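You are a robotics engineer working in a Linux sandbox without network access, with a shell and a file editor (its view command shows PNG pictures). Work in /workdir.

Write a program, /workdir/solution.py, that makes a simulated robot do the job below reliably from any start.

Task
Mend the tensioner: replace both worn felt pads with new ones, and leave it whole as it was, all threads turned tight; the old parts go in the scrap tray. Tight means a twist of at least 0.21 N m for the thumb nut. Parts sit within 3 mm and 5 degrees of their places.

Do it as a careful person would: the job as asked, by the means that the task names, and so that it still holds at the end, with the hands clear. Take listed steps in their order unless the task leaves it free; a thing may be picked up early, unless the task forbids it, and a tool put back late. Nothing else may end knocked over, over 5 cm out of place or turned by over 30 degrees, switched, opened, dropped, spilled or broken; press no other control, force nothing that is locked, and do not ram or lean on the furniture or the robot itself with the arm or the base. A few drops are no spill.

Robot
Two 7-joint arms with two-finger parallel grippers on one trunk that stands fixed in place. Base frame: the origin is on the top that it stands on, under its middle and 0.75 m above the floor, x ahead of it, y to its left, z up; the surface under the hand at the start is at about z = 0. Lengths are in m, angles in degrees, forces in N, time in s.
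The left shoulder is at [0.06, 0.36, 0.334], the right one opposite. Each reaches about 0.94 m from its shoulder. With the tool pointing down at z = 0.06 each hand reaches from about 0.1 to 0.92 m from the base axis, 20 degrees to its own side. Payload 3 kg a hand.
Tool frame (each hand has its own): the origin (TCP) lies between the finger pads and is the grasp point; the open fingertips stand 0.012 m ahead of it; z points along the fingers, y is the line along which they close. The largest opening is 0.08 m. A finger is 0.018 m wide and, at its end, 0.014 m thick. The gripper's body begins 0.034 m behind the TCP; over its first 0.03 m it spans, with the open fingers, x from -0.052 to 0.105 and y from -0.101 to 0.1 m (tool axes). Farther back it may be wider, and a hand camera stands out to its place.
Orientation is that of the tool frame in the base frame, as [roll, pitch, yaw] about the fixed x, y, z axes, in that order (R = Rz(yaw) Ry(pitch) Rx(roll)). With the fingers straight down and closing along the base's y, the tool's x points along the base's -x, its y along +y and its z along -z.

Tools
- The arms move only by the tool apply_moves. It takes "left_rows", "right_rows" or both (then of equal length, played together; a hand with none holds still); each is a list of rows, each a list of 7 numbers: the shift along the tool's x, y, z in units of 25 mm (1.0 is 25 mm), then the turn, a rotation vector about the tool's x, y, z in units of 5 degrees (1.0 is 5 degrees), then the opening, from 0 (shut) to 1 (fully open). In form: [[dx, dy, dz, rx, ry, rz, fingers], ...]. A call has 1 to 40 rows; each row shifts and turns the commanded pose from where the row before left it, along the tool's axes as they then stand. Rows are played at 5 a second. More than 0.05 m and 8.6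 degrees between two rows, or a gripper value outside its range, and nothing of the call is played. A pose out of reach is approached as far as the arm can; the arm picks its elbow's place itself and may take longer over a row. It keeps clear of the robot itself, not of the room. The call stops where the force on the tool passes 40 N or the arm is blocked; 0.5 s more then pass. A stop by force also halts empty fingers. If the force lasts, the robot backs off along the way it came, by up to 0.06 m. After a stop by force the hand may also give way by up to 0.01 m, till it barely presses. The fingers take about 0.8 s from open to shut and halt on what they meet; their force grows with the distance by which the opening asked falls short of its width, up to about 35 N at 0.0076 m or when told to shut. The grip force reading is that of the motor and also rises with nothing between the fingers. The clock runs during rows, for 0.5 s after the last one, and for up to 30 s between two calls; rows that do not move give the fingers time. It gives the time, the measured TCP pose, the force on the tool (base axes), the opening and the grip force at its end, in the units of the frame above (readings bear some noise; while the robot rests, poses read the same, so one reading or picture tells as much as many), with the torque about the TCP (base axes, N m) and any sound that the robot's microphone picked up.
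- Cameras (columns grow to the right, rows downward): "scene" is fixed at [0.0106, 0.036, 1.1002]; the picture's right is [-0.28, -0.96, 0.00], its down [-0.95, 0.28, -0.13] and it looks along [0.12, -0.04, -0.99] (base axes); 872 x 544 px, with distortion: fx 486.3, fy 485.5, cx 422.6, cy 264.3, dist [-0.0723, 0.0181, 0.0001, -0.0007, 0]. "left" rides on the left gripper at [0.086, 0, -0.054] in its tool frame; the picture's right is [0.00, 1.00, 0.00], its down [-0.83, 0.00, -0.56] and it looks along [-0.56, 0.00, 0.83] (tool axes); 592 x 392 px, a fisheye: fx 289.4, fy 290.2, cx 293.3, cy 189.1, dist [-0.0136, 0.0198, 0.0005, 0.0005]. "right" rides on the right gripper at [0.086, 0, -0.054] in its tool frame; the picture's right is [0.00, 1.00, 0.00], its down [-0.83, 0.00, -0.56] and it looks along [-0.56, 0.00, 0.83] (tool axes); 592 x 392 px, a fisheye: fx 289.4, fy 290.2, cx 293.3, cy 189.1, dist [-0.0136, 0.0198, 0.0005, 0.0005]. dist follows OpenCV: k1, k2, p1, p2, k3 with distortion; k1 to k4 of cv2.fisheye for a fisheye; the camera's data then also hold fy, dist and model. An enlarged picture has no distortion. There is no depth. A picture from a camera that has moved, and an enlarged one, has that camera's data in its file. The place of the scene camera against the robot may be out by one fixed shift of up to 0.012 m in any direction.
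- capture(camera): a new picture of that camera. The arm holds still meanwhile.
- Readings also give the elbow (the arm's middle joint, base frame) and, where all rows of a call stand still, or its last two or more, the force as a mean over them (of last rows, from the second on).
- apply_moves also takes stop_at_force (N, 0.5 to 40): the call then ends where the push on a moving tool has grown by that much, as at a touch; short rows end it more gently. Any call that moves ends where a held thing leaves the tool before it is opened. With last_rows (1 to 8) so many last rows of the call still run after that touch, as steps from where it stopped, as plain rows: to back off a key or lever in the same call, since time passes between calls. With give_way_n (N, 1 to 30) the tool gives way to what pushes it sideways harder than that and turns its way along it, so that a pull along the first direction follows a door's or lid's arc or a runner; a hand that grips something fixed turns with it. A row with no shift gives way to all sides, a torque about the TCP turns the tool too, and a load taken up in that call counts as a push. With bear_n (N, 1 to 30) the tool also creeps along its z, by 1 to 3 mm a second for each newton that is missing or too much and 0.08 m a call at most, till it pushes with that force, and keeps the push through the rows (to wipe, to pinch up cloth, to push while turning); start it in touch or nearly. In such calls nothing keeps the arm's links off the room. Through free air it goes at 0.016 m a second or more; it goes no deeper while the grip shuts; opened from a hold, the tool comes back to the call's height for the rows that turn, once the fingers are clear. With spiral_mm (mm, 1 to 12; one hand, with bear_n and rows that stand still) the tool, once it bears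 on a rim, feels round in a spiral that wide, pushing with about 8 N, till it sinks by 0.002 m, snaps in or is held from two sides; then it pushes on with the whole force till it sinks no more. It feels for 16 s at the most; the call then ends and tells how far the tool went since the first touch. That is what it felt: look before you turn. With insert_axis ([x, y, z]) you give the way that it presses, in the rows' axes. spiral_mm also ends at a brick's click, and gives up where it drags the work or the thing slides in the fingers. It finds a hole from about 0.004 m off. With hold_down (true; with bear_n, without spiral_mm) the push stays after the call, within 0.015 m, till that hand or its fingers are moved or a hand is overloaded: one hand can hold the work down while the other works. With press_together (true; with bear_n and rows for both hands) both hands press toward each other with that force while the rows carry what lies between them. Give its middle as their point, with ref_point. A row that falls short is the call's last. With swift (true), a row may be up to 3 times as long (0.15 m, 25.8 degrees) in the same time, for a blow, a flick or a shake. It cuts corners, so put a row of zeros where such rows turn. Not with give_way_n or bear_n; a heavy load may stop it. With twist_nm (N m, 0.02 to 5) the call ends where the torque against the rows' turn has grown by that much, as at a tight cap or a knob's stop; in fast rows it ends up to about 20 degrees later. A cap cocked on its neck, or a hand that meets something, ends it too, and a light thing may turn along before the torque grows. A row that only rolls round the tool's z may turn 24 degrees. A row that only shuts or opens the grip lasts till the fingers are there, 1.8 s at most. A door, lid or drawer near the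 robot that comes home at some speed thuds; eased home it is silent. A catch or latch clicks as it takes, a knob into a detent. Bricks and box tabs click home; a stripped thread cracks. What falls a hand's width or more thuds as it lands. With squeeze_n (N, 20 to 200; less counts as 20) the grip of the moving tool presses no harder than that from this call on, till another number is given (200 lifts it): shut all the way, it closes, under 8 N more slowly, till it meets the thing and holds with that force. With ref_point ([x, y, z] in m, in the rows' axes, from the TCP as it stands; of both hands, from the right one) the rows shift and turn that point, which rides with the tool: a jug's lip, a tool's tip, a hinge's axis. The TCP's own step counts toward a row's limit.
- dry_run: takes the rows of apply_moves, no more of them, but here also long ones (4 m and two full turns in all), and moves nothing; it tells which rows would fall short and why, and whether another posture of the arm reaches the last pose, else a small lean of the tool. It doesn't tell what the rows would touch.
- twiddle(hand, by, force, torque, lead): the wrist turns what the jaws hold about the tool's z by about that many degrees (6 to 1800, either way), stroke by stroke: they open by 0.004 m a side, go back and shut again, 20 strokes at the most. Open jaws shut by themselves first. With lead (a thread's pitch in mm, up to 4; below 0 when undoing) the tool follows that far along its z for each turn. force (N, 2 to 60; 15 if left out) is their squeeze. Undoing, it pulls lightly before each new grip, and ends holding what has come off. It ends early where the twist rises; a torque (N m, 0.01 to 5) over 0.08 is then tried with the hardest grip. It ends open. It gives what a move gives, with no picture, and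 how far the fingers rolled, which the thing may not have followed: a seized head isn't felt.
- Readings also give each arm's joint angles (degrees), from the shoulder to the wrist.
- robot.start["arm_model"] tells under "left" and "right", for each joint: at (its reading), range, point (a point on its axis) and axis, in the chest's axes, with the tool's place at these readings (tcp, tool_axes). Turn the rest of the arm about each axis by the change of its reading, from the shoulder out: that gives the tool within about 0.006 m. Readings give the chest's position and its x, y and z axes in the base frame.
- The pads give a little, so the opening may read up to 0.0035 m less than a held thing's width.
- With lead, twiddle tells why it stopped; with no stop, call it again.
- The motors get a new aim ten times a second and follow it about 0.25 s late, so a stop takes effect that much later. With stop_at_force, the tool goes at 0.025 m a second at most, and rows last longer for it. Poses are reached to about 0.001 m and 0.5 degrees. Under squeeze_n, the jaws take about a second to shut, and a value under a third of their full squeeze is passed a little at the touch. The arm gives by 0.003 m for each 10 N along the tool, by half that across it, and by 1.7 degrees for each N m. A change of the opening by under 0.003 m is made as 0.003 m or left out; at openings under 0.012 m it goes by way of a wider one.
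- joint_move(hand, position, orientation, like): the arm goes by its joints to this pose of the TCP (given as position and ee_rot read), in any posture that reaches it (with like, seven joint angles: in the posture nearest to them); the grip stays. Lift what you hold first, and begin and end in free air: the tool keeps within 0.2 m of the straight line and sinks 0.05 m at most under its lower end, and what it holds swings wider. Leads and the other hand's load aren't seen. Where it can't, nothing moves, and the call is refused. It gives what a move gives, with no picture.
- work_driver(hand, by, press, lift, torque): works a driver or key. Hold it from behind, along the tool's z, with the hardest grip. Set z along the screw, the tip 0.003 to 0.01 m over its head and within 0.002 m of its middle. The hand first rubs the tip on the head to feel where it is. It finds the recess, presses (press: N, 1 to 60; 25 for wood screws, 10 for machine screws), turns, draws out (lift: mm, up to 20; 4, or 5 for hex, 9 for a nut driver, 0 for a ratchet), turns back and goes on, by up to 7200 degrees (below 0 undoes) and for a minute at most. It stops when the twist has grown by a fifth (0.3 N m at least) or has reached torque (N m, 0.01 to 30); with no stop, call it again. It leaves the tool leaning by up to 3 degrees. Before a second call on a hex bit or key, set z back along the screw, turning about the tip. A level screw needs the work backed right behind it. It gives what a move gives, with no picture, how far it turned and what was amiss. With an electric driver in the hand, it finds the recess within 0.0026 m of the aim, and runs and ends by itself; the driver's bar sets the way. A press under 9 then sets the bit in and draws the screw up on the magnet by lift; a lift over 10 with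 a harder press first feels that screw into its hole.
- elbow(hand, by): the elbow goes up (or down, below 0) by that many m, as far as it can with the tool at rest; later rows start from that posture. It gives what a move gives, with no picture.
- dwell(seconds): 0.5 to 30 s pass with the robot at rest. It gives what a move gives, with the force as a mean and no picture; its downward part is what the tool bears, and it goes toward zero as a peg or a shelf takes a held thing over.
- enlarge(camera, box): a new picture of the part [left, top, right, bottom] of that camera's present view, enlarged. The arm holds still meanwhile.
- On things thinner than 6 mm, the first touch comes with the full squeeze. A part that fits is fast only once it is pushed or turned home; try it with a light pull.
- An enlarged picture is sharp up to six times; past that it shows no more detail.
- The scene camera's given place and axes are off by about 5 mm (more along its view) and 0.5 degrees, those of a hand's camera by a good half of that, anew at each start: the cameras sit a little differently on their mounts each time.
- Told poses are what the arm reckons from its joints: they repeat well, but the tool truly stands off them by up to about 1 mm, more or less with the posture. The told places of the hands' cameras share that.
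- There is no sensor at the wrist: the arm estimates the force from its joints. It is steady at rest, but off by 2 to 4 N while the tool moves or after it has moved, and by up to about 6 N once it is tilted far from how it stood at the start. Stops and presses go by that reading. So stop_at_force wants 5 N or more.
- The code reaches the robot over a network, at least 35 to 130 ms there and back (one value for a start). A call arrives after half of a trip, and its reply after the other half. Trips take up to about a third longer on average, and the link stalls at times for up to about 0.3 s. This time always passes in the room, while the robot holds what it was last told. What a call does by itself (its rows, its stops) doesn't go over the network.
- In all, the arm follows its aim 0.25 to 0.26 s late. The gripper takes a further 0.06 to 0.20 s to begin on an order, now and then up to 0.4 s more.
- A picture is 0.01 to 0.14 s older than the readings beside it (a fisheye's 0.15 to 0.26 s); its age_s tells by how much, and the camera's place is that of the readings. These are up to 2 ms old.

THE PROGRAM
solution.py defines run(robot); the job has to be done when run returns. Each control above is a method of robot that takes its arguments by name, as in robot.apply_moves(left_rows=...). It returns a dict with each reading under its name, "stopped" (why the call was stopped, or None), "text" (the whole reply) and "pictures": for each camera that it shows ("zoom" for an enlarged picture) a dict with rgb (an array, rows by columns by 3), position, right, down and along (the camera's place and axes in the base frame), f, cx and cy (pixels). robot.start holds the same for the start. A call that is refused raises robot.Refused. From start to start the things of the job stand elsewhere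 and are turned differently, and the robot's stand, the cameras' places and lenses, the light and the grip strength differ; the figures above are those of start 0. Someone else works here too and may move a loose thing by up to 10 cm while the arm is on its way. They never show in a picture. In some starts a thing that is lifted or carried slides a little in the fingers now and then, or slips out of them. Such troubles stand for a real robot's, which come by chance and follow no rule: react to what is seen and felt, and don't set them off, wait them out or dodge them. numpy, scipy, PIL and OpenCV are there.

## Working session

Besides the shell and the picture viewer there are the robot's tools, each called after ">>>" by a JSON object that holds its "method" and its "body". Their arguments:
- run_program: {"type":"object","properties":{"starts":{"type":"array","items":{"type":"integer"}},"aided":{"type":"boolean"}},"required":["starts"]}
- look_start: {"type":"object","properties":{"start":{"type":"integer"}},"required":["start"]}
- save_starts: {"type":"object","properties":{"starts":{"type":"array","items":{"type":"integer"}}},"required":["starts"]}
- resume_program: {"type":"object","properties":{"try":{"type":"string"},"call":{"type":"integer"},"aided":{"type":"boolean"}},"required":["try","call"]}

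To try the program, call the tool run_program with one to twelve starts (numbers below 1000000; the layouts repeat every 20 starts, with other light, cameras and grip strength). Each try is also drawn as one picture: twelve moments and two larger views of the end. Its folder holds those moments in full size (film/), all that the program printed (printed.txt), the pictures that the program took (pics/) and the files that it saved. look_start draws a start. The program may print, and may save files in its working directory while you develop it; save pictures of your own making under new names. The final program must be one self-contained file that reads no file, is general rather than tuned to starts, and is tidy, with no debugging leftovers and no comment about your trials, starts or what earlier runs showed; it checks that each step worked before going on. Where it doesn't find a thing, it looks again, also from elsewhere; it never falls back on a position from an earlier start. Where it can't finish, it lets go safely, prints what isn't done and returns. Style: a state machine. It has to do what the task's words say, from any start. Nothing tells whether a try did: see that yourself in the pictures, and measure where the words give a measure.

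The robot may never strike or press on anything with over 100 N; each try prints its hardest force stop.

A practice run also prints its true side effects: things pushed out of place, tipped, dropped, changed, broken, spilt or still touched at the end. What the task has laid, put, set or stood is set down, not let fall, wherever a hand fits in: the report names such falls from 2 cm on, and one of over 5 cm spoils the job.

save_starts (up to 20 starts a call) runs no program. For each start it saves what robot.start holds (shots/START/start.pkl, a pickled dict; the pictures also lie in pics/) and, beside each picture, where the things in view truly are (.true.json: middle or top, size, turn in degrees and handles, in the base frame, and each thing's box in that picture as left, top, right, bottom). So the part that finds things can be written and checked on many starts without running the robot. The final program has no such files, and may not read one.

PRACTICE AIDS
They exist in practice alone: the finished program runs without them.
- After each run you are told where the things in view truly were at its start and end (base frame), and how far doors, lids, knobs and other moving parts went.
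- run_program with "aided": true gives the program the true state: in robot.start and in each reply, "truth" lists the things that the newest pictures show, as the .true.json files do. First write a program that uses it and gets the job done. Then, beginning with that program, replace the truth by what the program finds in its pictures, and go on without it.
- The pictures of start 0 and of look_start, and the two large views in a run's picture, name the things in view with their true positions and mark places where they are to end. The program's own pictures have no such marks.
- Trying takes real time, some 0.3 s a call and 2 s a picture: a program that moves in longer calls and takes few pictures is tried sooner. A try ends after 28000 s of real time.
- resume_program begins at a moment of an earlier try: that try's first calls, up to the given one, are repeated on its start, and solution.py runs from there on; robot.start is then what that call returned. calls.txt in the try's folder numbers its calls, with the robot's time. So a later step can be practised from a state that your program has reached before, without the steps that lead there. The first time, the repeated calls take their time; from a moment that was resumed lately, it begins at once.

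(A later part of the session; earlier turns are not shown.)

```bash
cd /workdir; cat dev/src/00_head.py dev/src/10_parts.py dev/src/20_vision.py dev/src/25_find.py
```

```text
"""Mend the wire tensioner: replace its two worn felt pads.

The right arm does the work, guided by its hand camera; the left arm is put out of the way.
Lengths are in metres and angles in degrees unless a name says otherwise.
"""
from dataclasses import dataclass

import cv2
import numpy as np
from scipy.ndimage import grey_dilation
from scipy.spatial.transform import Rotation


# ---------------------------------------------------------------------------------------------
# The parts
# ---------------------------------------------------------------------------------------------

@dataclass(frozen=True)
class Kind:
    """Size and look of a part. Its frame lies in the middle of its top, x along its length."""
    name: str
    length: float
    width: float
    height: float
    colour: str
    soft: bool = False


NUT = Kind('thumb nut', 0.030, 0.030, 0.016, 'yellow')
GUARD = Kind('wire guard', 0.102, 0.044, 0.008, 'yellow')
PLATE = Kind('pressure plate', 0.094, 0.036, 0.008, 'grey')
NEW_PAD = Kind('new pad', 0.088, 0.028, 0.010, 'grey', soft=True)
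WORN_PAD = Kind('worn pad', 0.088, 0.028, 0.010, 'grey', soft=True)
TRAY = Kind('scrap tray', 0.150, 0.130, 0.028, 'red')

STUD_OFFSET = 0.032
STUD_TOP = 0.081
HOLE_RADIUS = 0.0048
PEDESTAL_TOP = 0.028
GUARD_TOP = 0.064
NUT_TOP = 0.080
THREAD_PITCH = 0.00125
TRAY_FLOOR = 0.004
WORN_TINT = 1.62
BENCH = (-0.16, 0.70, -0.62, 0.62)

UP = np.array([0.0, 0.0, 1.0])


def turn(axis, degrees):
    return Rotation.from_euler(axis, degrees, degrees=True).as_matrix()


def wrap(degrees, period=360.0):
    return (degrees + period / 2) % period - period / 2


def direction(degrees):
    return np.array([np.cos(np.radians(degrees)), np.sin(np.radians(degrees)), 0.0])


@dataclass(frozen=True)
class Frame:
    """A position and an orientation."""
    p: np.ndarray
    R: np.ndarray

    @staticmethod
    def level(x, y, z, yaw=0.0):
        return Frame(np.array([x, y, z], float), turn('z', yaw))

    def __matmul__(self, other):
        return Frame(self.p + self.R @ other.p, self.R @ other.R)

    def inverse(self):
        return Frame(-self.R.T @ self.p, self.R.T)

    def apply(self, points):
        return np.asarray(points) @ self.R.T + self.p

    def nudged(self, step):
        """This frame after a shift and a rotation vector (radians) along its own axes."""
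        return self @ Frame(np.array(step[:3], float), Rotation.from_rotvec(step[3:6]).as_matrix())

    def at_height(self, z):
        return Frame(np.array([self.p[0], self.p[1], z]), self.R)

    @property
    def yaw(self):
        return float(np.degrees(np.arctan2(self.R[1, 0], self.R[0, 0])))

    @property
    def tilt(self):
        return float(np.degrees(np.arccos(min(1.0, abs(self.R[2, 2])))))


def apart(a, b):
    """Distance between two points as seen from above."""
    return float(np.hypot(a[0] - b[0], a[1] - b[1]))


# ---------------------------------------------------------------------------------------------
# Seeing: pictures, outlines, and fitting the one to the other
# ---------------------------------------------------------------------------------------------

# For each colour of part, the mix of red, green and blue in which it stands out, the mat being grey.
TONES = {'yellow': (0.5, 0.25, -0.75), 'grey': (1.0, -0.5, -0.5), 'red': (0.6, -0.3, -0.3)}


class View:
    """A picture of the hand's fisheye camera.

    mount is the error of the camera's told pose; the colours are scaled so that the mat is grey.
    """

    def __init__(self, picture, mount, mat_colour):
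        self.rgb = cv2.GaussianBlur(picture['rgb'].astype(np.float32), (0, 0), 0.7)
        self.rgb /= np.float32(mat_colour)
        self.told = Frame(np.array(picture['position'], float),
                          np.array([picture['right'], picture['down'], picture['along']], float).T)
        self.focal = np.array([picture['f'], picture['fy']])
        self.centre = np.array([picture['cx'], picture['cy']])
        self.dist = picture['dist']
        self.camera = self.told.nudged(mount)

    def project(self, points, camera=None):
        local = (camera or self.camera).inverse().apply(points)
        off_axis = np.maximum(np.hypot(local[..., 0], local[..., 1]), 1e-9)
        angle = np.arctan2(off_axis, local[..., 2])
        bent = angle * np.polyval([*self.dist[3::-1], 1.0], angle ** 2)
        return self.centre + self.focal * local[..., :2] * (bent / off_axis)[..., None]

    def shows(self, pixels):
        rows, columns = self.rgb.shape[:2]
        inside = ((pixels >= 3) & (pixels < [columns - 3, rows - 3])).all(-1)
        return inside & (np.linalg.norm(pixels - self.centre, axis=-1) < 0.5 * columns)

    def colours(self, pixels):
        grid = pixels.reshape(-1, pixels.shape[-2], 2).astype(np.float32)
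        values = cv2.remap(self.rgb, grid, None, cv2.INTER_LINEAR, borderMode=cv2.BORDER_REPLICATE)
        return values.reshape(*pixels.shape[:-1], 3)


def segment(a, b):
    length = np.linalg.norm(b - a)
    along = np.linspace(0.002, length - 0.002, max(2, int(length / 0.003)))[:, None]
    tangent = (b - a) / length
    return a + along * tangent, np.tile(tangent, (len(along), 1))


def arc(x, z, radius, start, end, count):
    angles = np.radians(start + (end - start) * (np.arange(count) + 0.5) / count)
    cos, sin = np.cos(angles), np.sin(angles)
    return (np.stack([x + radius * cos, radius * sin, np.full(count, z)], 1),
            np.sign(end - start) * np.stack([-sin, cos, np.zeros(count)], 1))


def outline(kind, eye):
    """Points and tangents of a part's silhouette and holes as seen from eye, in the part's frame.

    The part lies to the left of each tangent.
    """
    if kind is NUT:
        radius, top, bottom = 0.0149, -0.0004, -0.0106
        near = np.degrees(np.arctan2(eye[1], eye[0]))
        half = np.degrees(np.arccos(min(1.0, radius / np.hypot(eye[0], eye[1]))))
        edges = [arc(0, top, radius, near + half, near + 360 - half, 20), arc(0, 0, 0.0042, 360, 0, 10)]
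        if half > 30:
            left, right = (radius * direction(near + side) for side in (-half, half))
            edges += [arc(0, bottom, radius, near - half, near + half, 14),
                      segment(left + top * UP, left + bottom * UP),
                      segment(right + bottom * UP, right + top * UP)]
    else:
        half = np.array([kind.length / 2, kind.width / 2, 0.0])
        corners = [half * signs for signs in ([1, 1, 0], [-1, 1, 0], [-1, -1, 0], [1, -1, 0])]
        edges = []
        for a, b in zip(corners, corners[1:] + corners[:1]):
            middle = (a + b) / 2
            side_shows = (eye - middle) @ middle > 0 and kind is not PLATE
            drop = kind.height * UP * side_shows
            edges.append(segment(a - drop, b - drop))
        if kind is not TRAY:
            edges += [arc(x, 0, HOLE_RADIUS, 360, 0, 14) for x in (-STUD_OFFSET, STUD_OFFSET)]
    return np.vstack([e[0] for e in edges]), np.vstack([e[1] for e in edges])


def hidden(points, eye, uprights):
    """Which points lie behind one of the upright cylinders (x, y, radius, top) as seen from eye."""
    behind = np.zeros(len(points), bool)
    for x, y, radius, top in uprights:
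        reach = np.clip((top - points[:, 2]) / (eye[2] - points[:, 2]), 0, 1)
        ray = (eye - points)[:, :2] * reach[:, None]
        to_axis = np.array([x, y]) - points[:, :2]
        share = np.clip((to_axis * ray).sum(1) / ((ray ** 2).sum(1) + 1e-12), 0, 1)
        behind |= np.linalg.norm(to_axis - share[:, None] * ray, axis=1) < radius
    return behind


class Edges:
    """How strong an edge a picture has across each point of a part's outline, near a pose."""
    STEP = 0.5
    FAINT = 0.012

    def __init__(self, view, kind, pose, reach, uprights=()):
        eye = view.camera.p
        points, tangents = outline(kind, pose.inverse().apply(eye))
        pixels = view.project(pose.apply(points))
        keep = view.shows(pixels) & ~hidden(pose.apply(points), eye, uprights)
        self.in_view = view.shows(pixels).mean()
        self.view, self.points, self.pixels = view, points[keep], pixels[keep]
        along = view.project(pose.apply(self.points + 1e-4 * tangents[keep])) - self.pixels
        along /= np.linalg.norm(along, axis=1, keepdims=True) + 1e-12
        self.normals = along[:, ::-1] * [-1, 1]
        self.offsets = np.arange(-reach, reach + 0.01, self.STEP)
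        self.strength = np.zeros((len(self.points), len(self.offsets)))
        if len(self.points):
            across = np.arange(-reach - 1, reach + 1.01, self.STEP)
            lines = self.pixels[:, None] + across[:, None] * self.normals[:, None]
            profile = np.mean([view.colours(lines + k * along[:, None]) for k in (-1, 0, 1)], axis=0)
            tone = profile @ TONES[kind.colour]
            fall = np.maximum(0, tone[:, :-4] - tone[:, 4:]) / 2
            self.strength = fall / (profile[..., 1].mean(1, keepdims=True) + 30)

    def shifts(self, pose, mount=None):
        """How far each point moves across its edge when the pose and the mount change to these."""
        camera = None if mount is None else self.view.told.nudged(mount)
        return ((self.view.project(pose.apply(self.points), camera) - self.pixels) * self.normals).sum(1)

    def peaks(self):
        """For each point the offset of the likeliest edge, and the trust in it."""
        s = self.strength
        inner = s[:, 1:-1]
        worth = (inner >= s[:, :-2]) * (inner > s[:, 2:]) * inner / (inner + 3 * self.FAINT)
        worth = worth * np.exp(-0.5 * (self.offsets[1:-1] / (0.6 * self.offsets[-1])) ** 2)
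        rows, best = np.arange(len(s)), worth.argmax(1) + 1
        before, at, after = s[rows, best - 1], s[rows, best], s[rows, best + 1]
        fraction = np.clip((before - after) / np.minimum(2 * (before - 2 * at + after), -1e-9), -0.5, 0.5)
        trust = (worth.max(1) > 0) * at ** 2 / (at ** 2 + (2 * self.FAINT) ** 2)
        return self.offsets[best] + fraction * self.STEP, trust


def slopes(function, size):
    """Jacobian at zero of a function of a small step."""
    base = function(np.zeros(size))
    return np.stack([(function(step) - base) / 1e-5 for step in np.eye(size) * 1e-5], 1)


def vote(view, kind, pose, spans, uprights=()):
    """Of a grid of poses within spans (three shifts, three turns), the one best on the edges."""
    spans = np.array([*spans[:3], *np.radians(spans[3:])])
    edges = Edges(view, kind, pose, 1, uprights)
    if len(edges.points) < 10:
        return pose
    gain = slopes(lambda step: edges.shifts(pose.nudged(step)), 6)
    sweep = np.abs(gain).max(0) * spans
    edges = Edges(view, kind, pose, min(40, np.ceil(sweep.sum()) + 2), uprights)
    counts = np.minimum(np.ceil(sweep / 1.2), 9).astype(int)
    grid = np.stack(np.meshgrid(*[np.linspace(-s, s, 2 * n + 1) for s, n in zip(spans, counts)]), -1)
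    grid = grid.reshape(-1, 6)
    columns = np.rint((grid @ gain.T - edges.offsets[0]) / edges.STEP).astype(int)
    worth = edges.strength / (edges.strength + 3 * edges.FAINT)
    scores = worth[np.arange(len(gain)), np.clip(columns, 0, len(edges.offsets) - 1)].mean(1)
    return pose.nudged(grid[scores.argmax()])


def robust_step(gain, offsets, trust, scatter, so_far):
    """Least-squares step that brings edge points onto their edges, deaf to stray ones.

    scatter holds how far each unknown is expected to stray, so_far how far it has strayed.
    """
    step, prior = np.zeros(len(scatter)), np.diag(1 / np.maximum(scatter, 1e-9) ** 2)
    for tolerance in (3.0, 1.5, 0.8, 0.6, 0.6):
        weights = trust / (1 + ((offsets - gain @ step) / tolerance) ** 2) ** 2
        step = np.linalg.solve((gain.T * weights) @ gain + prior, (gain.T * weights) @ offsets - prior @ so_far)
    return step


def support(view, kind, pose, uprights=()):
    """The share of a part's outline that lies on an edge of the picture."""
    edges = Edges(view, kind, pose, 2.5, uprights)
    if len(edges.points) < 10 or edges.in_view < 0.6:
        return 0.0
    offsets, trust = edges.peaks()
    return float(np.mean((np.abs(offsets) < 1.0) * np.minimum(1, trust / 0.3)))


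def fit(view, kind, pose, scatter, uprights=()):
    """Refine a pose that is right to a few pixels; scatter (shifts, turns) is how unsure it is."""
    scatter = np.array([*scatter[:3], *np.radians(scatter[3:])])
    so_far = np.zeros(6)
    for reach in (4, 3, 2.5):
        edges = Edges(view, kind, pose, reach, uprights)
        if len(edges.points) < 10:
            break
        gain = slopes(lambda step: edges.shifts(pose.nudged(step)), 6)
        step = robust_step(gain, *edges.peaks(), scatter, so_far)
        pose, so_far = pose.nudged(step), so_far + step
    return pose


def calibrate(views, pose, uprights):
    """The camera's mount and the guard's pose, from pictures of the guard taken from all round."""
    mount, so_far = np.zeros(6), np.zeros(12)
    scatter = np.array([0.01, 0.01, 0.0002, 0, 0, 0.05, 0.003, 0.003, 0.003, 0.006, 0.006, 0.006])
    seen = []
    for view in views:
        view.camera = view.told
        rough = vote(view, GUARD, pose, (0.009, 0.009, 0, 0, 0, 3), uprights(pose))
        rough = vote(view, GUARD, rough, (0.002, 0.002, 0.008, 0, 0, 0), uprights(rough))
        seen.append(fit(view, GUARD, rough, (0.003, 0.003, 0.003, 0.5, 0.5, 1), uprights(rough)))
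    for _ in range(4):
        edges = [Edges(view, GUARD, at, 2.5, uprights(at)) for view, at in zip(views, seen)]

        def shifts(step):
            return np.concatenate([e.shifts(pose.nudged(step[:6]), mount + step[6:]) for e in edges])

        offsets, trust = (np.concatenate(column) for column in zip(*[e.peaks() for e in edges]))
        offsets = offsets - shifts(np.zeros(12))
        gain = slopes(shifts, 12)
        guess = np.linalg.solve((gain.T * trust) @ gain + np.diag(1 / np.maximum(scatter, 1e-9) ** 2),
                                (gain.T * trust) @ offsets - so_far / np.maximum(scatter, 1e-9) ** 2)
        step = guess + robust_step(gain, offsets - gain @ guess, trust, scatter, so_far + guess)
        pose, mount, so_far = pose.nudged(step[:6]), mount + step[6:], so_far + step
        for view in views:
            view.camera = view.told.nudged(mount)
        seen = [pose] * len(views)
    return mount, pose


def ground_grid(z, cell):
    """The points of a level grid over the bench, x along the first axis."""
    xs, ys = np.arange(BENCH[0], BENCH[1], cell), np.arange(BENCH[2], BENCH[3], cell)
    return np.stack(np.meshgrid(xs, ys, [z], indexing='ij'), -1)[:, :, 0]


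def plan_view(view, grid):
    """The picture laid onto a grid: red and blue over green, and where the picture tells them."""
    pixels = view.project(grid)
    colours = view.colours(pixels) + 4
    ray = view.camera.p - grid
    told = view.shows(pixels) & (ray[..., 2] > 0.3 * np.linalg.norm(ray, axis=-1))
    return colours[..., 0] / colours[..., 1], colours[..., 2] / colours[..., 1], told


def has_colour(colour, red, blue):
    if colour == 'yellow':
        return (red > 1.3) & (blue < 0.68)
    if colour == 'red':
        return (red > 1.9) & (blue > 0.72)
    if colour == 'grey':
        return (red > 1.2) & (red < 1.9) & (blue > 0.72) & (blue < 1.15)
    return (np.abs(np.log(red)) < 0.16) & (np.abs(np.log(blue)) < 0.11)


def mat_colour(view):
    """The commonest tint of the bench in front of the robot."""
    grid = ground_grid(0.0, 0.005)
    red, blue, told = plan_view(view, grid)
    told &= (np.abs(grid[..., 0] - 0.25) < 0.17) & (np.abs(grid[..., 1]) < 0.3)
    return np.array([np.median(red[told]), 1.0, np.median(blue[told])])


def stencil(kind, yaw, cell):
    """A filter that answers 1 to a patch of this part's shape with nothing like it round it."""
    half = int((np.hypot(kind.length, kind.width) / 2 + 0.014) / cell)
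    x, y = np.meshgrid(*[np.arange(-half, half + 1) * cell] * 2, indexing='ij')
    cos, sin, _ = direction(yaw)
    if kind is NUT:
        outside = np.hypot(x, y) - kind.width / 2
    else:
        outside = np.maximum(np.abs(x * cos + y * sin) - kind.length / 2, np.abs(y * cos - x * sin) - kind.width / 2)
    inner, ring = outside < 0, (outside > 0.005) & (outside < 0.012)
    return (inner / inner.sum() - ring / ring.sum()).astype(np.float32)


def patches(view, kind, top):
    """Rough poses of the patches in a picture that have a part's colour and size, best first."""
    cell = 0.004 if kind is TRAY else 0.002
    grid = ground_grid(top - kind.height / 3, cell)
    red, blue, told = plan_view(view, grid)
    alike = (has_colour(kind.colour, red, blue) & told).astype(np.float32)
    yaws = [0] if kind is NUT else np.arange(0, 180, 7.5)
    best, best_yaw = np.zeros(alike.shape, np.float32), np.zeros(alike.shape, np.float32)
    for yaw in yaws:
        answer = cv2.filter2D(alike, -1, stencil(kind, yaw, cell), borderType=cv2.BORDER_CONSTANT)
        best_yaw[answer > best] = yaw
        best = np.maximum(best, answer)
    found = []
    while len(found) < 8 and best.max() > 0.45:
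        at = np.unravel_index(best.argmax(), best.shape)
        found.append(Frame.level(*grid[at][:2], top, float(best_yaw[at])))
        best[np.linalg.norm(grid - grid[at], axis=-1) < 0.025] = 0
    return found


def tint(view, kind, pose):
    """Red and blue over green on a part's top."""
    x, y = np.meshgrid(np.linspace(-0.24, 0.24, 8) * kind.length, np.linspace(-0.3, 0.3, 6) * kind.width)
    colours = view.colours(view.project(pose.apply(np.stack([x, y, 0 * x], -1)))).reshape(-1, 3) + 4
    red, _, blue = np.median(colours / colours[:, 1:2], axis=0)
    return red, blue


def looks_like(view, kind, pose):
    red, blue = tint(view, kind, pose)
    if kind.soft and (red / blue > WORN_TINT) != (kind is WORN_PAD):
        return False
    return bool(has_colour(kind.colour, red, blue))


def lying(view, kind, guess, span=0.008, uprights=()):
    """The exact pose of a part that lies level near a guess, or None if it is not there."""
    spin = 0 if kind is NUT else 1
    pose = vote(view, kind, guess, (span, span, 0, 0, 0, 6 * spin), uprights)
    pose = vote(view, kind, pose, (0.002, 0.002, 0, 0, 0, 2 * spin), uprights)
    pose = fit(view, kind, pose, (0.003, 0.003, 0, 0, 0, 3 * spin), uprights)
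    return pose if support(view, kind, pose, uprights) > 0.7 and looks_like(view, kind, pose) else None


def find(view, kind, top, uprights=lambda pose: ()):
    """The poses of all parts of a kind that lie level in a picture, their tops at that height."""
    found = []
    for guess in patches(view, kind, top):
        pose = lying(view, kind, guess, 0.012, uprights(guess))
        if pose is not None and all(apart(pose.p, other.p) > 0.02 for other in found):
            found.append(pose)
    return found
```

```bash
cd /workdir; cat dev/base.py; cat dev/t_cal.py; cat dev/t_find.py; cat dev/mont.py
```

```text
import pickle, time
import numpy as np, cv2
from scipy.spatial.transform import Rotation as Rot

def rpy(a): return Rot.from_euler('xyz', a, degrees=True).as_matrix()
def down(yaw, tilt=0.0):
    """tool x points along heading yaw; tilt turns about tool y"""
    c, s = np.cos(np.radians(yaw)), np.sin(np.radians(yaw))
    R = np.array([[c, s, 0], [s, -c, 0], [0, 0, -1.0]])
    return R @ Rot.from_euler('y', tilt, degrees=True).as_matrix()

class Bot:
    def __init__(s, robot):
        s.r = robot; s.last = robot.start; s.n = 0
        s.grip = {h: min(1.0, s.last[h + '_opening'] / 0.08) for h in ('left', 'right')}
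        s.cmd = {h: s.meas(h) for h in ('left', 'right')}
    def meas(s, h): return np.array(s.last[h + '_position']), rpy(s.last[h + '_ee_rot'])
    def pose(s, h): return s.cmd[h]
    def sync(s, h): s.cmd[h] = s.meas(h)
    def call(s, h, name, **kw):
        s.last = getattr(s.r, name)(**kw); s.show(h, name)
        print('   TEXT:', [l for l in s.last['text'].split('\n') if not l.startswith(('left', 'right', 'chest', 't:'))])
        return s.last
    def truth(s, names):
        for t in s.last.get('truth') or []:
            if t['name'] in names: print('   TRUTH', t['name'], t.get('centre'), t.get('yaw'), t.get('tilt'))
    def rows(s, h, p, R=None, grip=None, step=0.04, turn=8.0):
        p0, R0 = s.pose(h)
        R = R0 if R is None else R
        g = s.grip[h] if grip is None else grip
        rv = Rot.from_matrix(R0.T @ R).as_rotvec()
        d = np.asarray(p) - p0
        n = int(max(1, np.ceil(np.linalg.norm(d) / step), np.ceil(np.degrees(np.linalg.norm(rv)) / turn)))
        out = []
        for i in range(n):
            Ri = R0 @ Rot.from_rotvec(rv * i / n).as_matrix()
            out.append([*(Ri.T @ d / n / 0.025), *(np.degrees(rv) / n / 5), g])
        return [[float(v) for v in r] for r in out]
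    def play(s, h, rows, **kw):
        for i in range(0, len(rows), 40):
            s.last = s.r.apply_moves(**{h + '_rows': rows[i:i + 40]}, **kw)
            if s.last['stopped']: break
        s.grip[h] = rows[-1][6]
        p, R = s.cmd[h]
        for r in rows:
            p = p + R @ np.array(r[:3]) * 0.025; R = R @ Rot.from_rotvec(np.radians(5 * np.array(r[3:6]))).as_matrix()
        s.cmd[h] = (p, R)
        if s.last['stopped'] or 'bear_n' in kw or 'give_way_n' in kw:
            print('   TEXT:', [l for l in s.last['text'].split('\n') if not l.startswith(('left', 'right', 'chest', 't:'))])
            s.sync(h)
        s.show(h)
        if np.linalg.norm(s.meas(h)[0] - s.cmd[h][0]) > 0.008:
            print(s.last['text']); raise RuntimeError('fell short')
        return s.last
    def show(s, h, tag=''):
        L = s.last
        p, R = s.meas(h); pc, Rc = s.cmd[h]
        print(tag, h[0], 't', L['t'], L[h + '_position'], L[h + '_ee_rot'], 'err', ((p - pc) * 1000).round(1), np.degrees(Rot.from_matrix(R @ Rc.T).as_rotvec()).round(1), 'F', L[h + '_contact_force'], 'M', L[h + '_moment'], 'op', L[h + '_opening'], L[h + '_finger_force'], 'q', L[h + '_joint angles'], 'stop', L['stopped'])
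    def go(s, h, p, R=None, grip=None, step=0.04, turn=8.0, **kw):
        return s.play(h, s.rows(h, p, R, grip, step, turn), **kw)
    def fingers(s, h, g, n=1, **kw):
        return s.play(h, [[0, 0, 0, 0, 0, 0, g]] * n, **kw)
    def snap(s, cam, name, box=None):
        r = s.r.capture(camera=cam) if box is None else s.r.enlarge(camera=cam, box=box)
        P = r['pictures'][cam if box is None else 'zoom']
        P = dict(P); P['state'] = {k: v for k, v in s.last.items() if k not in ('pictures', 'arm_model')}
        P['truth'] = r.get('truth')
        pickle.dump(P, open(name + '.pkl', 'wb'))
        cv2.imwrite(name + '.png', P['rgb'][:, :, ::-1])
        return r

def fk(model, q, chest):
    R = np.eye(3); t = np.zeros(3); pts = []
    for a, p, d in zip(model['axis'], model['point'], np.radians(np.array(q) - model['at'])):
        a = np.array(a) / np.linalg.norm(a); p = np.array(p)
        pts.append(R @ p + t + chest)
        Ri = Rot.from_rotvec(a * d).as_matrix()
        t = t + R @ (p - Ri @ p); R = R @ Ri
    return R @ np.array(model['tcp']) + t + chest, R @ np.array(model['tool_axes']).T, np.array(pts)
def dry(b, h, wps, tag):
    keep = dict(b.cmd); rows = []
    for p, R in wps:
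        rows += b.rows(h, p, R, step=0.06, turn=25); b.cmd[h] = (np.array(p, float), R)
    b.cmd = keep
    r = b.r.dry_run(**{h + '_rows': rows})
    msg = r.get(h + ' hand would fall short')
    print('DRY', tag, 'ok' if msg is None else msg[msg.index('('):][:200])
    return msg is None
def park_left(b, q):
    m = b.r.start['arm_model']['left']
    p, R, _ = fk(m, q, np.array(b.r.start['chest position']))
    b.call('left', 'joint_move', hand='left', position=p.tolist(), orientation=Rot.from_matrix(R).as_euler('xyz', degrees=True).tolist(), like=q)
    b.sync('left')
import pickle,glob,sys,time
for f in sorted(glob.glob('src/[012]*.py')): exec(open(f).read())
def draw(view,kind,pose,up=(),s=3,box=None):
    e=Edges(view,kind,pose,2.5,up); im=cv2.resize(np.clip(view.rgb*[.72,1,1],0,255).astype(np.uint8)[:,:,::-1],None,fx=s,fy=s,interpolation=cv2.INTER_CUBIC).copy()
    o,t=e.peaks()
    for p,oo,tt in zip(e.pixels,o,t): cv2.circle(im,tuple(((p+.5)*s-.5).round().astype(int).tolist()),1,(0,0,255) if abs(oo)>1 or tt<.2 else (255,0,0),-1)
    a=np.maximum((e.pixels.min(0)-20)*s,0).astype(int); b=((e.pixels.max(0)+20)*s).astype(int)
    return im[a[1]:b[1],a[0]:b[0]]
def nuts(pose): return [(*pose.apply([x,0,0])[:2],0.0165,NUT_TOP) for x in(-STUD_OFFSET,STUD_OFFSET)]
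def matc(d,n='A'):
    v=View(pickle.load(open(f'{d}/{n}.pkl','rb')),np.zeros(6),(1,1,1))
    g=np.stack(np.meshgrid(np.linspace(.1,.4,60),np.linspace(-.2,.3,60),[0.]),-1)[:,:,0]
    px=v.project(g); c=v.colours(px)[v.shows(px)]+1
    return np.median(c/c[:,1:2],axis=0)
def truth(P,n): return [t for t in P['truth'] if t['name']==n and 'centre' in t]
if __name__=='__main__':
  out={}
  for d in sorted(glob.glob('../runs/014_*')):
    Ps=[pickle.load(open(f'{d}/raw{k}.pkl','rb')) for k in range(4)]
    mc=matc(d); views=[View(P,np.zeros(6),mc) for P in Ps]
    T=truth(Ps[0],'wire guard')[0]['centre']
    t0=time.time()
    mount,pose=calibrate(views,Frame.level(T[0]+.003,T[1]-.002,.064,-89),nuts)
    out[d]=mount,pose.p,pose.R,mc
    per=[(fit(v,GUARD,pose,(.003,.003,.003,0,0,1),nuts(pose)).p-pose.p)*1000 for v in views]
    print(d[-3:],(mount[:3]*1000).round(1),np.degrees(mount[3:]).round(2),'err',((pose.p-[T[0],T[1],.064])*1000).round(1),round(pose.yaw,2),[round(support(v,GUARD,pose,nuts(pose)),2) for v in views],np.round(per,1).tolist(),round(time.time()-t0,2))
    if d[-3:] in('100','105'):
        for k,v in enumerate(views): cv2.imwrite(f'/tmp/c{d[-3:]}_{k}.png',draw(v,GUARD,pose,nuts(pose)))
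  pickle.dump(out,open('cal014.pkl','wb'))
from t_cal import *
cal=pickle.load(open('cal014.pkl','rb'))
names={GUARD:'wire guard',NEW_PAD:'felt pad',TRAY:'scrap tray',PLATE:'pressure plate',WORN_PAD:'worn felt pad',NUT:'thumb nut'}
def report(v,P,kind,top,up=lambda p:()):
    t0=time.time(); s=''
    T=truth(P,names[kind])
    for g in patches(v,kind,top):
        spin=0 if kind is NUT else 1
        pose = vote(v, kind, g, (.012,.012, 0, 0, 0, 6*spin), up(g)); pose = vote(v, kind, pose, (0.002, 0.002, 0, 0, 0, 2*spin), up(g)); pose = fit(v, kind, pose, (0.003, 0.003, 0, 0, 0, 3*spin), up(g))
        sp=support(v,kind,pose,up(g)); r,b=tint(v,kind,pose)
        t=min(T,key=lambda t:apart(t['centre'],pose.p)) if T else None
        if t and apart(t['centre'],pose.p)<.015 and abs(t['centre'][2]+kind.height/2-top)<.005: s+=' [OK %.2f d%.1f y%.1f r%.2f b%.2f]'%(sp,apart(t['centre'],pose.p)*1000,wrap(pose.yaw-t['yaw'],180),r,b)
        elif sp>.4: s+=' [false %.2f %s r%.2f b%.2f]'%(sp,pose.p[:2].round(2),r,b)
    return (kind.name[:5]+s+' ') if s else ''
if __name__=='__main__':
  for d,(mount,p,R,mc) in cal.items():
    for n in ('A','B','pad125','pad50'):
        try: P=pickle.load(open(f'{d}/{n}.pkl','rb'))
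        except: continue
        v=View(P,mount*(n!='A'),mc); t0=time.time()
        s=report(v,P,NEW_PAD,.01)
        if n=='A': s+=report(v,P,GUARD,.064,nuts)+report(v,P,TRAY,.028)
        if n in 'AB': s+=report(v,P,PLATE,.008)+report(v,P,NUT,.016)+report(v,P,GUARD,.008)
        print(d[-3:],n,s,round(time.time()-t0,1))
import sys,cv2,numpy as np,glob,os
# usage: mont.py out cols cell files...
out,cols,cell=sys.argv[1],int(sys.argv[2]),int(sys.argv[3]); fs=sys.argv[4:]
ims=[]
for f in fs:
    im=cv2.imread(f); s=cell/im.shape[1]
    im=cv2.resize(im,(cell,int(im.shape[0]*s)),interpolation=cv2.INTER_AREA if s<1 else cv2.INTER_CUBIC)
    cv2.putText(im,os.path.basename(f)[:-4],(4,14),0,0.45,(255,0,255),1)
    ims.append(im)
rows=[]
for i in range(0,len(ims),cols):
    r=ims[i:i+cols]; H=max(x.shape[0] for x in r)
    o=np.zeros((H,cell*cols,3),np.uint8)
    for j,x in enumerate(r): o[:x.shape[0],j*cell:(j+1)*cell]=x
    rows.append(o)
cv2.imwrite(out,np.vstack(rows))
```

View /workdir/start0/pics/000_scene.png

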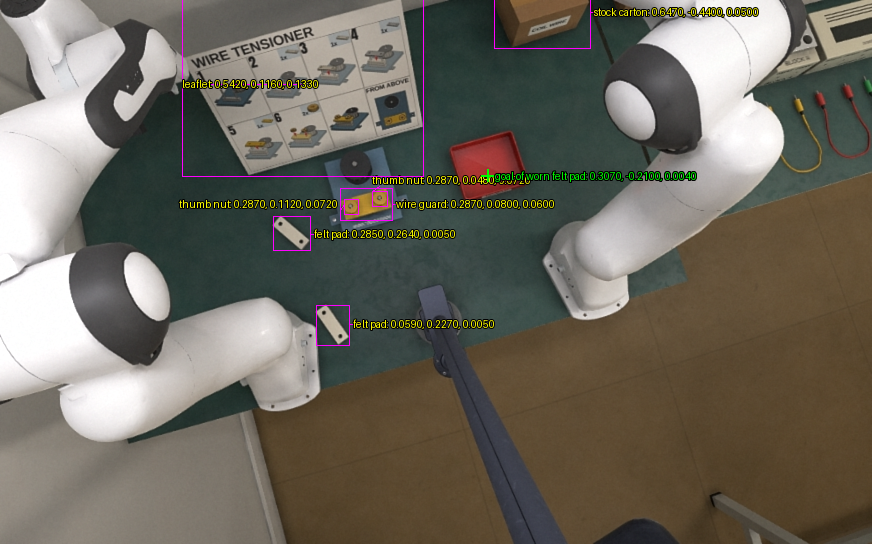

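```bash
cd /workdir; ls runs/014_start100 runs/009_start1 runs/010_start1 runs/012_start1 | tr '\n' ' '; echo; python dev/mont.py /tmp/m.png 3 592 runs/014_start100/A.png runs/014_start100/B.png runs/014_start100/raw1.png runs/014_start106/A.png runs/014_start106/B.png runs/014_start106/pad125.png; cat dev/e10.py
```

```text
runs/009_start1: bare.pkl bare.png bare2.pkl bare2.png bare2z.pkl bare2z.png bare3.pkl bare3.png barez.pkl barez.png cal0.pkl cal0.png cal1.pkl cal1.png cal2.pkl cal2.png calls.txt film film.png guard_held.pkl guard_held.png guard_heldz.pkl guard_heldz.png guard_low.pkl guard_low.png guard_on.pkl guard_on.png guard_onz.pkl guard_onz.png guard_parked.pkl guard_parked.png guard_parkedz.pkl guard_parkedz.png guard_pre.pkl guard_pre.png nut0_held.pkl nut0_held.png nut0_low.pkl nut0_low.png nut0_parked.pkl nut0_parked.png nut0_parkedz.pkl nut0_parkedz.png nut1_held.pkl nut1_held.png nut1_low.pkl nut1_low.png nut1_parked.pkl nut1_parked.png nut1_parkedz.pkl nut1_parkedz.png pics plate_held.pkl plate_held.png plate_heldz.pkl plate_heldz.png plate_low.pkl plate_low.png plate_on.pkl plate_on.png plate_onz.pkl plate_onz.png plate_parked.pkl plate_parked.png plate_parkedz.pkl plate_parkedz.png plate_pre.pkl plate_pre.png printed.txt solution.py worn0_held.pkl worn0_held.png worn0_heldz.pkl worn0_heldz.png worn0_low.pkl worn0_low.png worn0_on.pkl worn0_on.png worn0_onz.pkl worn0_onz.png worn0_parked.pkl worn0_parked.png worn0_parkedz.pkl worn0_parkedz.png worn0_pre.pkl worn0_pre.png worn1_held.pkl worn1_held.png worn1_heldz.pkl worn1_heldz.png worn1_low.pkl worn1_low.png worn1_on.pkl worn1_on.png worn1_onz.pkl worn1_onz.png worn1_parked.pkl worn1_parked.png worn1_parkedz.pkl worn1_parkedz.png worn1_pre.pkl worn1_pre.png  runs/010_start1: bare.pkl bare.png bare2z.pkl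 bare2z.png barez.pkl barez.png calls.txt film film.png guard_at125.pkl guard_at125.png guard_at35.pkl guard_at35.png guard_at60.pkl guard_at60.png guard_donez.pkl guard_donez.png guard_inz.pkl guard_inz.png guard_overz.pkl guard_overz.png new0_at125.pkl new0_at125.png new0_at35.pkl new0_at35.png new0_at60.pkl new0_at60.png new0_donez.pkl new0_donez.png new0_inz.pkl new0_inz.png new0_overz.pkl new0_overz.png new1_at125.pkl new1_at125.png new1_at35.pkl new1_at35.png new1_at60.pkl new1_at60.png new1_donez.pkl new1_donez.png new1_inz.pkl new1_inz.png new1_overz.pkl new1_overz.png pics plate_at125.pkl plate_at125.png plate_at35.pkl plate_at35.png plate_at60.pkl plate_at60.png plate_donez.pkl plate_donez.png plate_inz.pkl plate_inz.png plate_overz.pkl plate_overz.png printed.txt solution.py worn0_gripz.pkl worn0_gripz.png worn0_held.pkl worn0_held.png worn0_heldz.pkl worn0_heldz.png worn0_onz.pkl worn0_onz.png worn0_parked.pkl worn0_parked.png worn1_gripz.pkl worn1_gripz.png worn1_held.pkl worn1_held.png worn1_heldz.pkl worn1_heldz.png worn1_onz.pkl worn1_onz.png worn1_parked.pkl worn1_parked.png  runs/012_start1: calls.txt film film.png nut0_on.pkl nut0_on.png nut0_over.pkl nut0_over.png nut1_on.pkl nut1_on.png nut1_over.pkl nut1_over.png pics printed.txt solution.py  runs/014_start100: A.pkl A.png B.pkl B.png cal0.pkl cal0.png cal1.pkl cal1.png cal2.pkl cal2.png cal3.pkl cal3.png calls.txt dragged.pkl dragged.png film film.png pad125.pkl pad125.png pad28.pkl pad28.png pad50.pkl pad50.png pics printed.txt raw0.pkl raw0.png raw1.pkl raw1.png raw2.pkl raw2.png raw3.pkl raw3.png solution.py 
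h = 'right'
def things(r, name): return [t for t in r['truth'] if t['name'] == name and 'centre' in t]
def boxof(b, P, pts):
    A = np.array([P['right'], P['down'], P['along']])
    c = (np.array(pts) - P['position']) @ A.T
    th = np.arctan2(np.hypot(c[:, 0], c[:, 1]), c[:, 2]); ph = np.arctan2(c[:, 1], c[:, 0])
    u = P['cx'] + P['f'] * th * np.cos(ph); v = P['cy'] + P['f'] * th * np.sin(ph)
    m = np.array([u.min() + u.max(), v.min() + v.max()]) / 2; s = max(np.ptp(u), np.ptp(v)) / 2 + 14
    s = min(s, 190)
    m = np.clip(m, [s, s], [591 - s, 391 - s])
    return [int(m[0] - s), int(m[1] - s), int(m[0] - s) + int(2 * s), int(m[1] - s) + int(2 * s)]
def run(robot):
    b = Bot(robot); show = b.show; b.show = lambda *a: None
    pl, Rl = b.pose('left'); pr, Rr = b.pose(h)
    b.go('left', [pl[0], pl[1], 0.45]); b.go('left', [0.5, 0.4, 0.6]); park_left(b, [60, -8, -60, 70, 0, 115, 0])
    b.go(h, [pr[0], pr[1], 0.42]); b.go(h, [0.33, -0.15, 0.40]); b.go(h, [0.30, -0.17, 0.33], down(-90), turn=8.5)
    b.fingers(h, 1.0, 2)
    r = b.snap(h, 'A')
    x, y, _ = things(r, 'wire guard')[0]['centre']
    b.go(h, [x - 0.03, y + 0.05, 0.27], down(-90)); b.fingers(h, 1.0, 1); r = b.snap(h, 'B')
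    pads = things(r, 'felt pad')
    corners = [[x + i * 0.022, y + j * 0.051, z] for i in (-1, 1) for j in (-1, 1) for z in (0.056, 0.08)]
    for k, (hd, z) in enumerate(((-90, 0.22), (-170, 0.13), (-90, 0.12), (-10, 0.13))):
        b.go(h, [x, y, z], down(hd), turn=8.5); b.fingers(h, 1.0, 1)
        r = b.snap(h, f'raw{k}'); b.snap(h, f'cal{k}', boxof(b, r['pictures'][h], corners))
    b.go(h, [x, y, 0.125], down(-90), turn=8.5)
    for tgt in ([x, y, 0.10], [x + 0.02, y + 0.03, 0.11], [x, y, 0.097]):
        b.go(h, tgt); out = []
        for k in range(4):
            e = b.meas(h)[0] - tgt; out.append((e * 1000).round(1).tolist())
            b.go(h, b.pose(h)[0] - e)
        print('FINE', out)
    dry(b, h, [([0.15, 0, 0.2], down(-90)), ([0.03, 0.0, 0.2], down(-90))], 'post')
    pad = min(pads, key=lambda t: np.hypot(t['centre'][0] - 0.3, t['centre'][1] - 0.22))
    px, py, _ = pad['centre']; hd = (pad['yaw'] + 180) % 180 - 180
    if not dry(b, h, [([px, py, 0.125], down(hd)), ([px, py, 0.02], down(hd))], 'pad'): return
    b.go(h, [px, py, 0.125], down(hd), grip=0.6, turn=8.5); b.fingers(h, 0.6); b.snap(h, 'pad125')
    b.go(h, [px, py, 0.05]); b.fingers(h, 0.6); b.snap(h, 'pad50')
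    b.fingers(h, 0); b.show = show
    b.go(h, [px, py, 0.028])
    r = b.snap(h, 'pad28'); print([(t['centre'], t['yaw']) for t in things(r, 'felt pad')], (px, py))
    b.play(h, [[0, 0, 0, 0, 0, 0, 0]] * 4, bear_n=6)
    p, R = b.pose(h); d = np.array([0.26 - px, y + 0.2 - py, 0]); d = d / np.linalg.norm(d) * 0.04
    b.go(h, p + d, R @ Rot.from_euler('z', 20, degrees=True).as_matrix(), step=0.005, bear_n=6)
    b.go(h, b.pose(h)[0] + [0, 0, 0.08])
    r = b.snap(h, 'dragged'); print('DRAG', d.round(3), [((np.array(t['centre']) - pad['centre']).round(3).tolist(), t['yaw'] - pad['yaw']) for t in things(r, 'felt pad')])[ WARN:0@0.031] global loadsave.cpp:275 findDecoder imread_('runs/014_start106/pad125.png'): can't open/read file: check file path/integrity
Traceback (most recent call last):
  File "/workdir/dev/mont.py", line 6, in <module>
    im=cv2.imread(f); s=cell/im.shape[1]
                             ^^^^^^^^
AttributeError: 'NoneType' object has no attribute 'shape'
```

View /tmp/m.png

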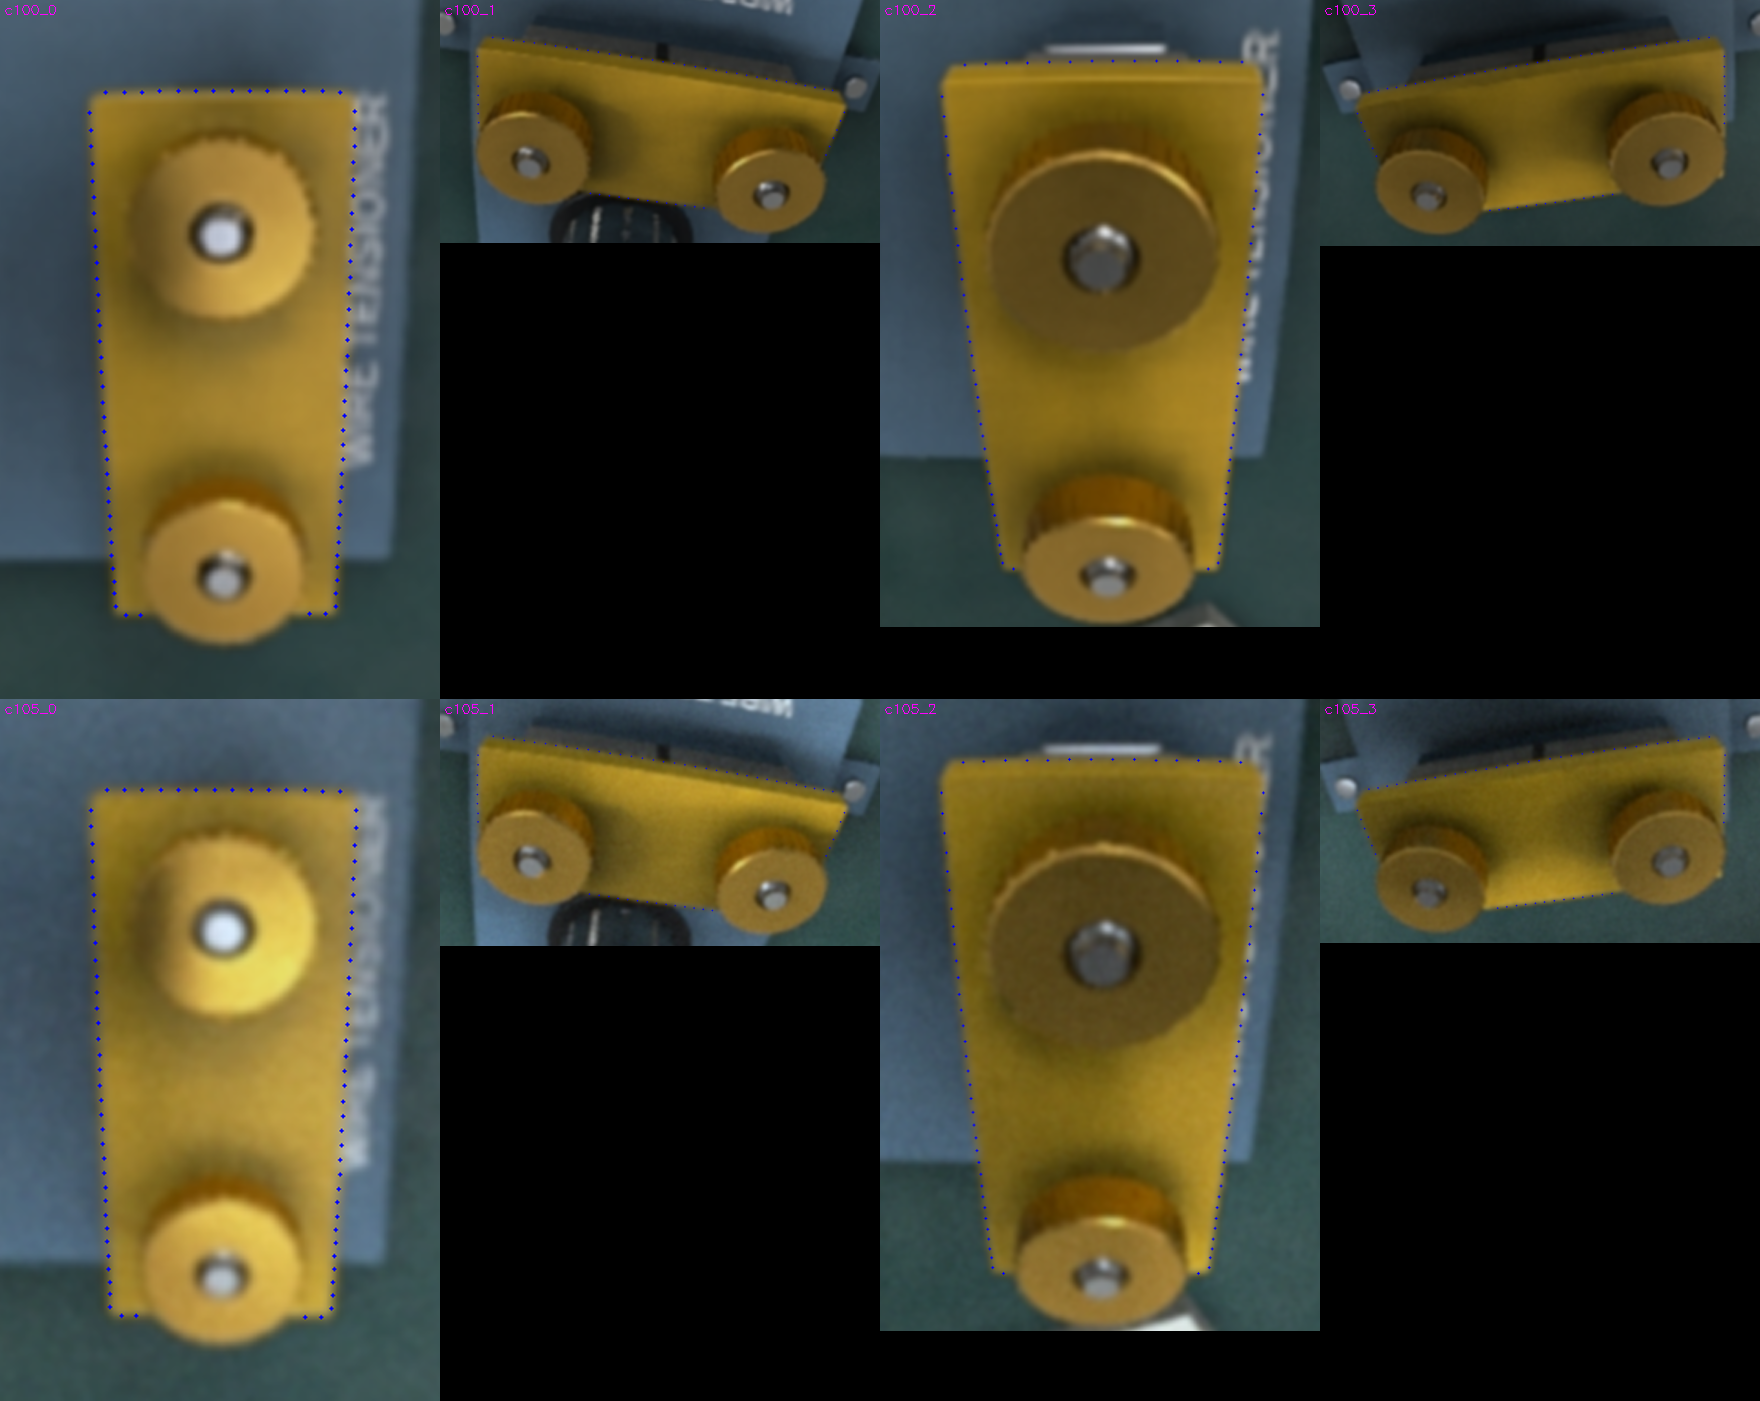

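```bash
cd /workdir; python dev/mont.py /tmp/m.png 3 592 runs/014_start100/A.png runs/014_start106/A.png runs/014_start106/B.png runs/009_start1/{guard_pre,guard_held,guard_parked,plate_on,plate_held,plate_parked,worn0_on,worn0_held,nut0_held}.png
```

```text
(no output)
```

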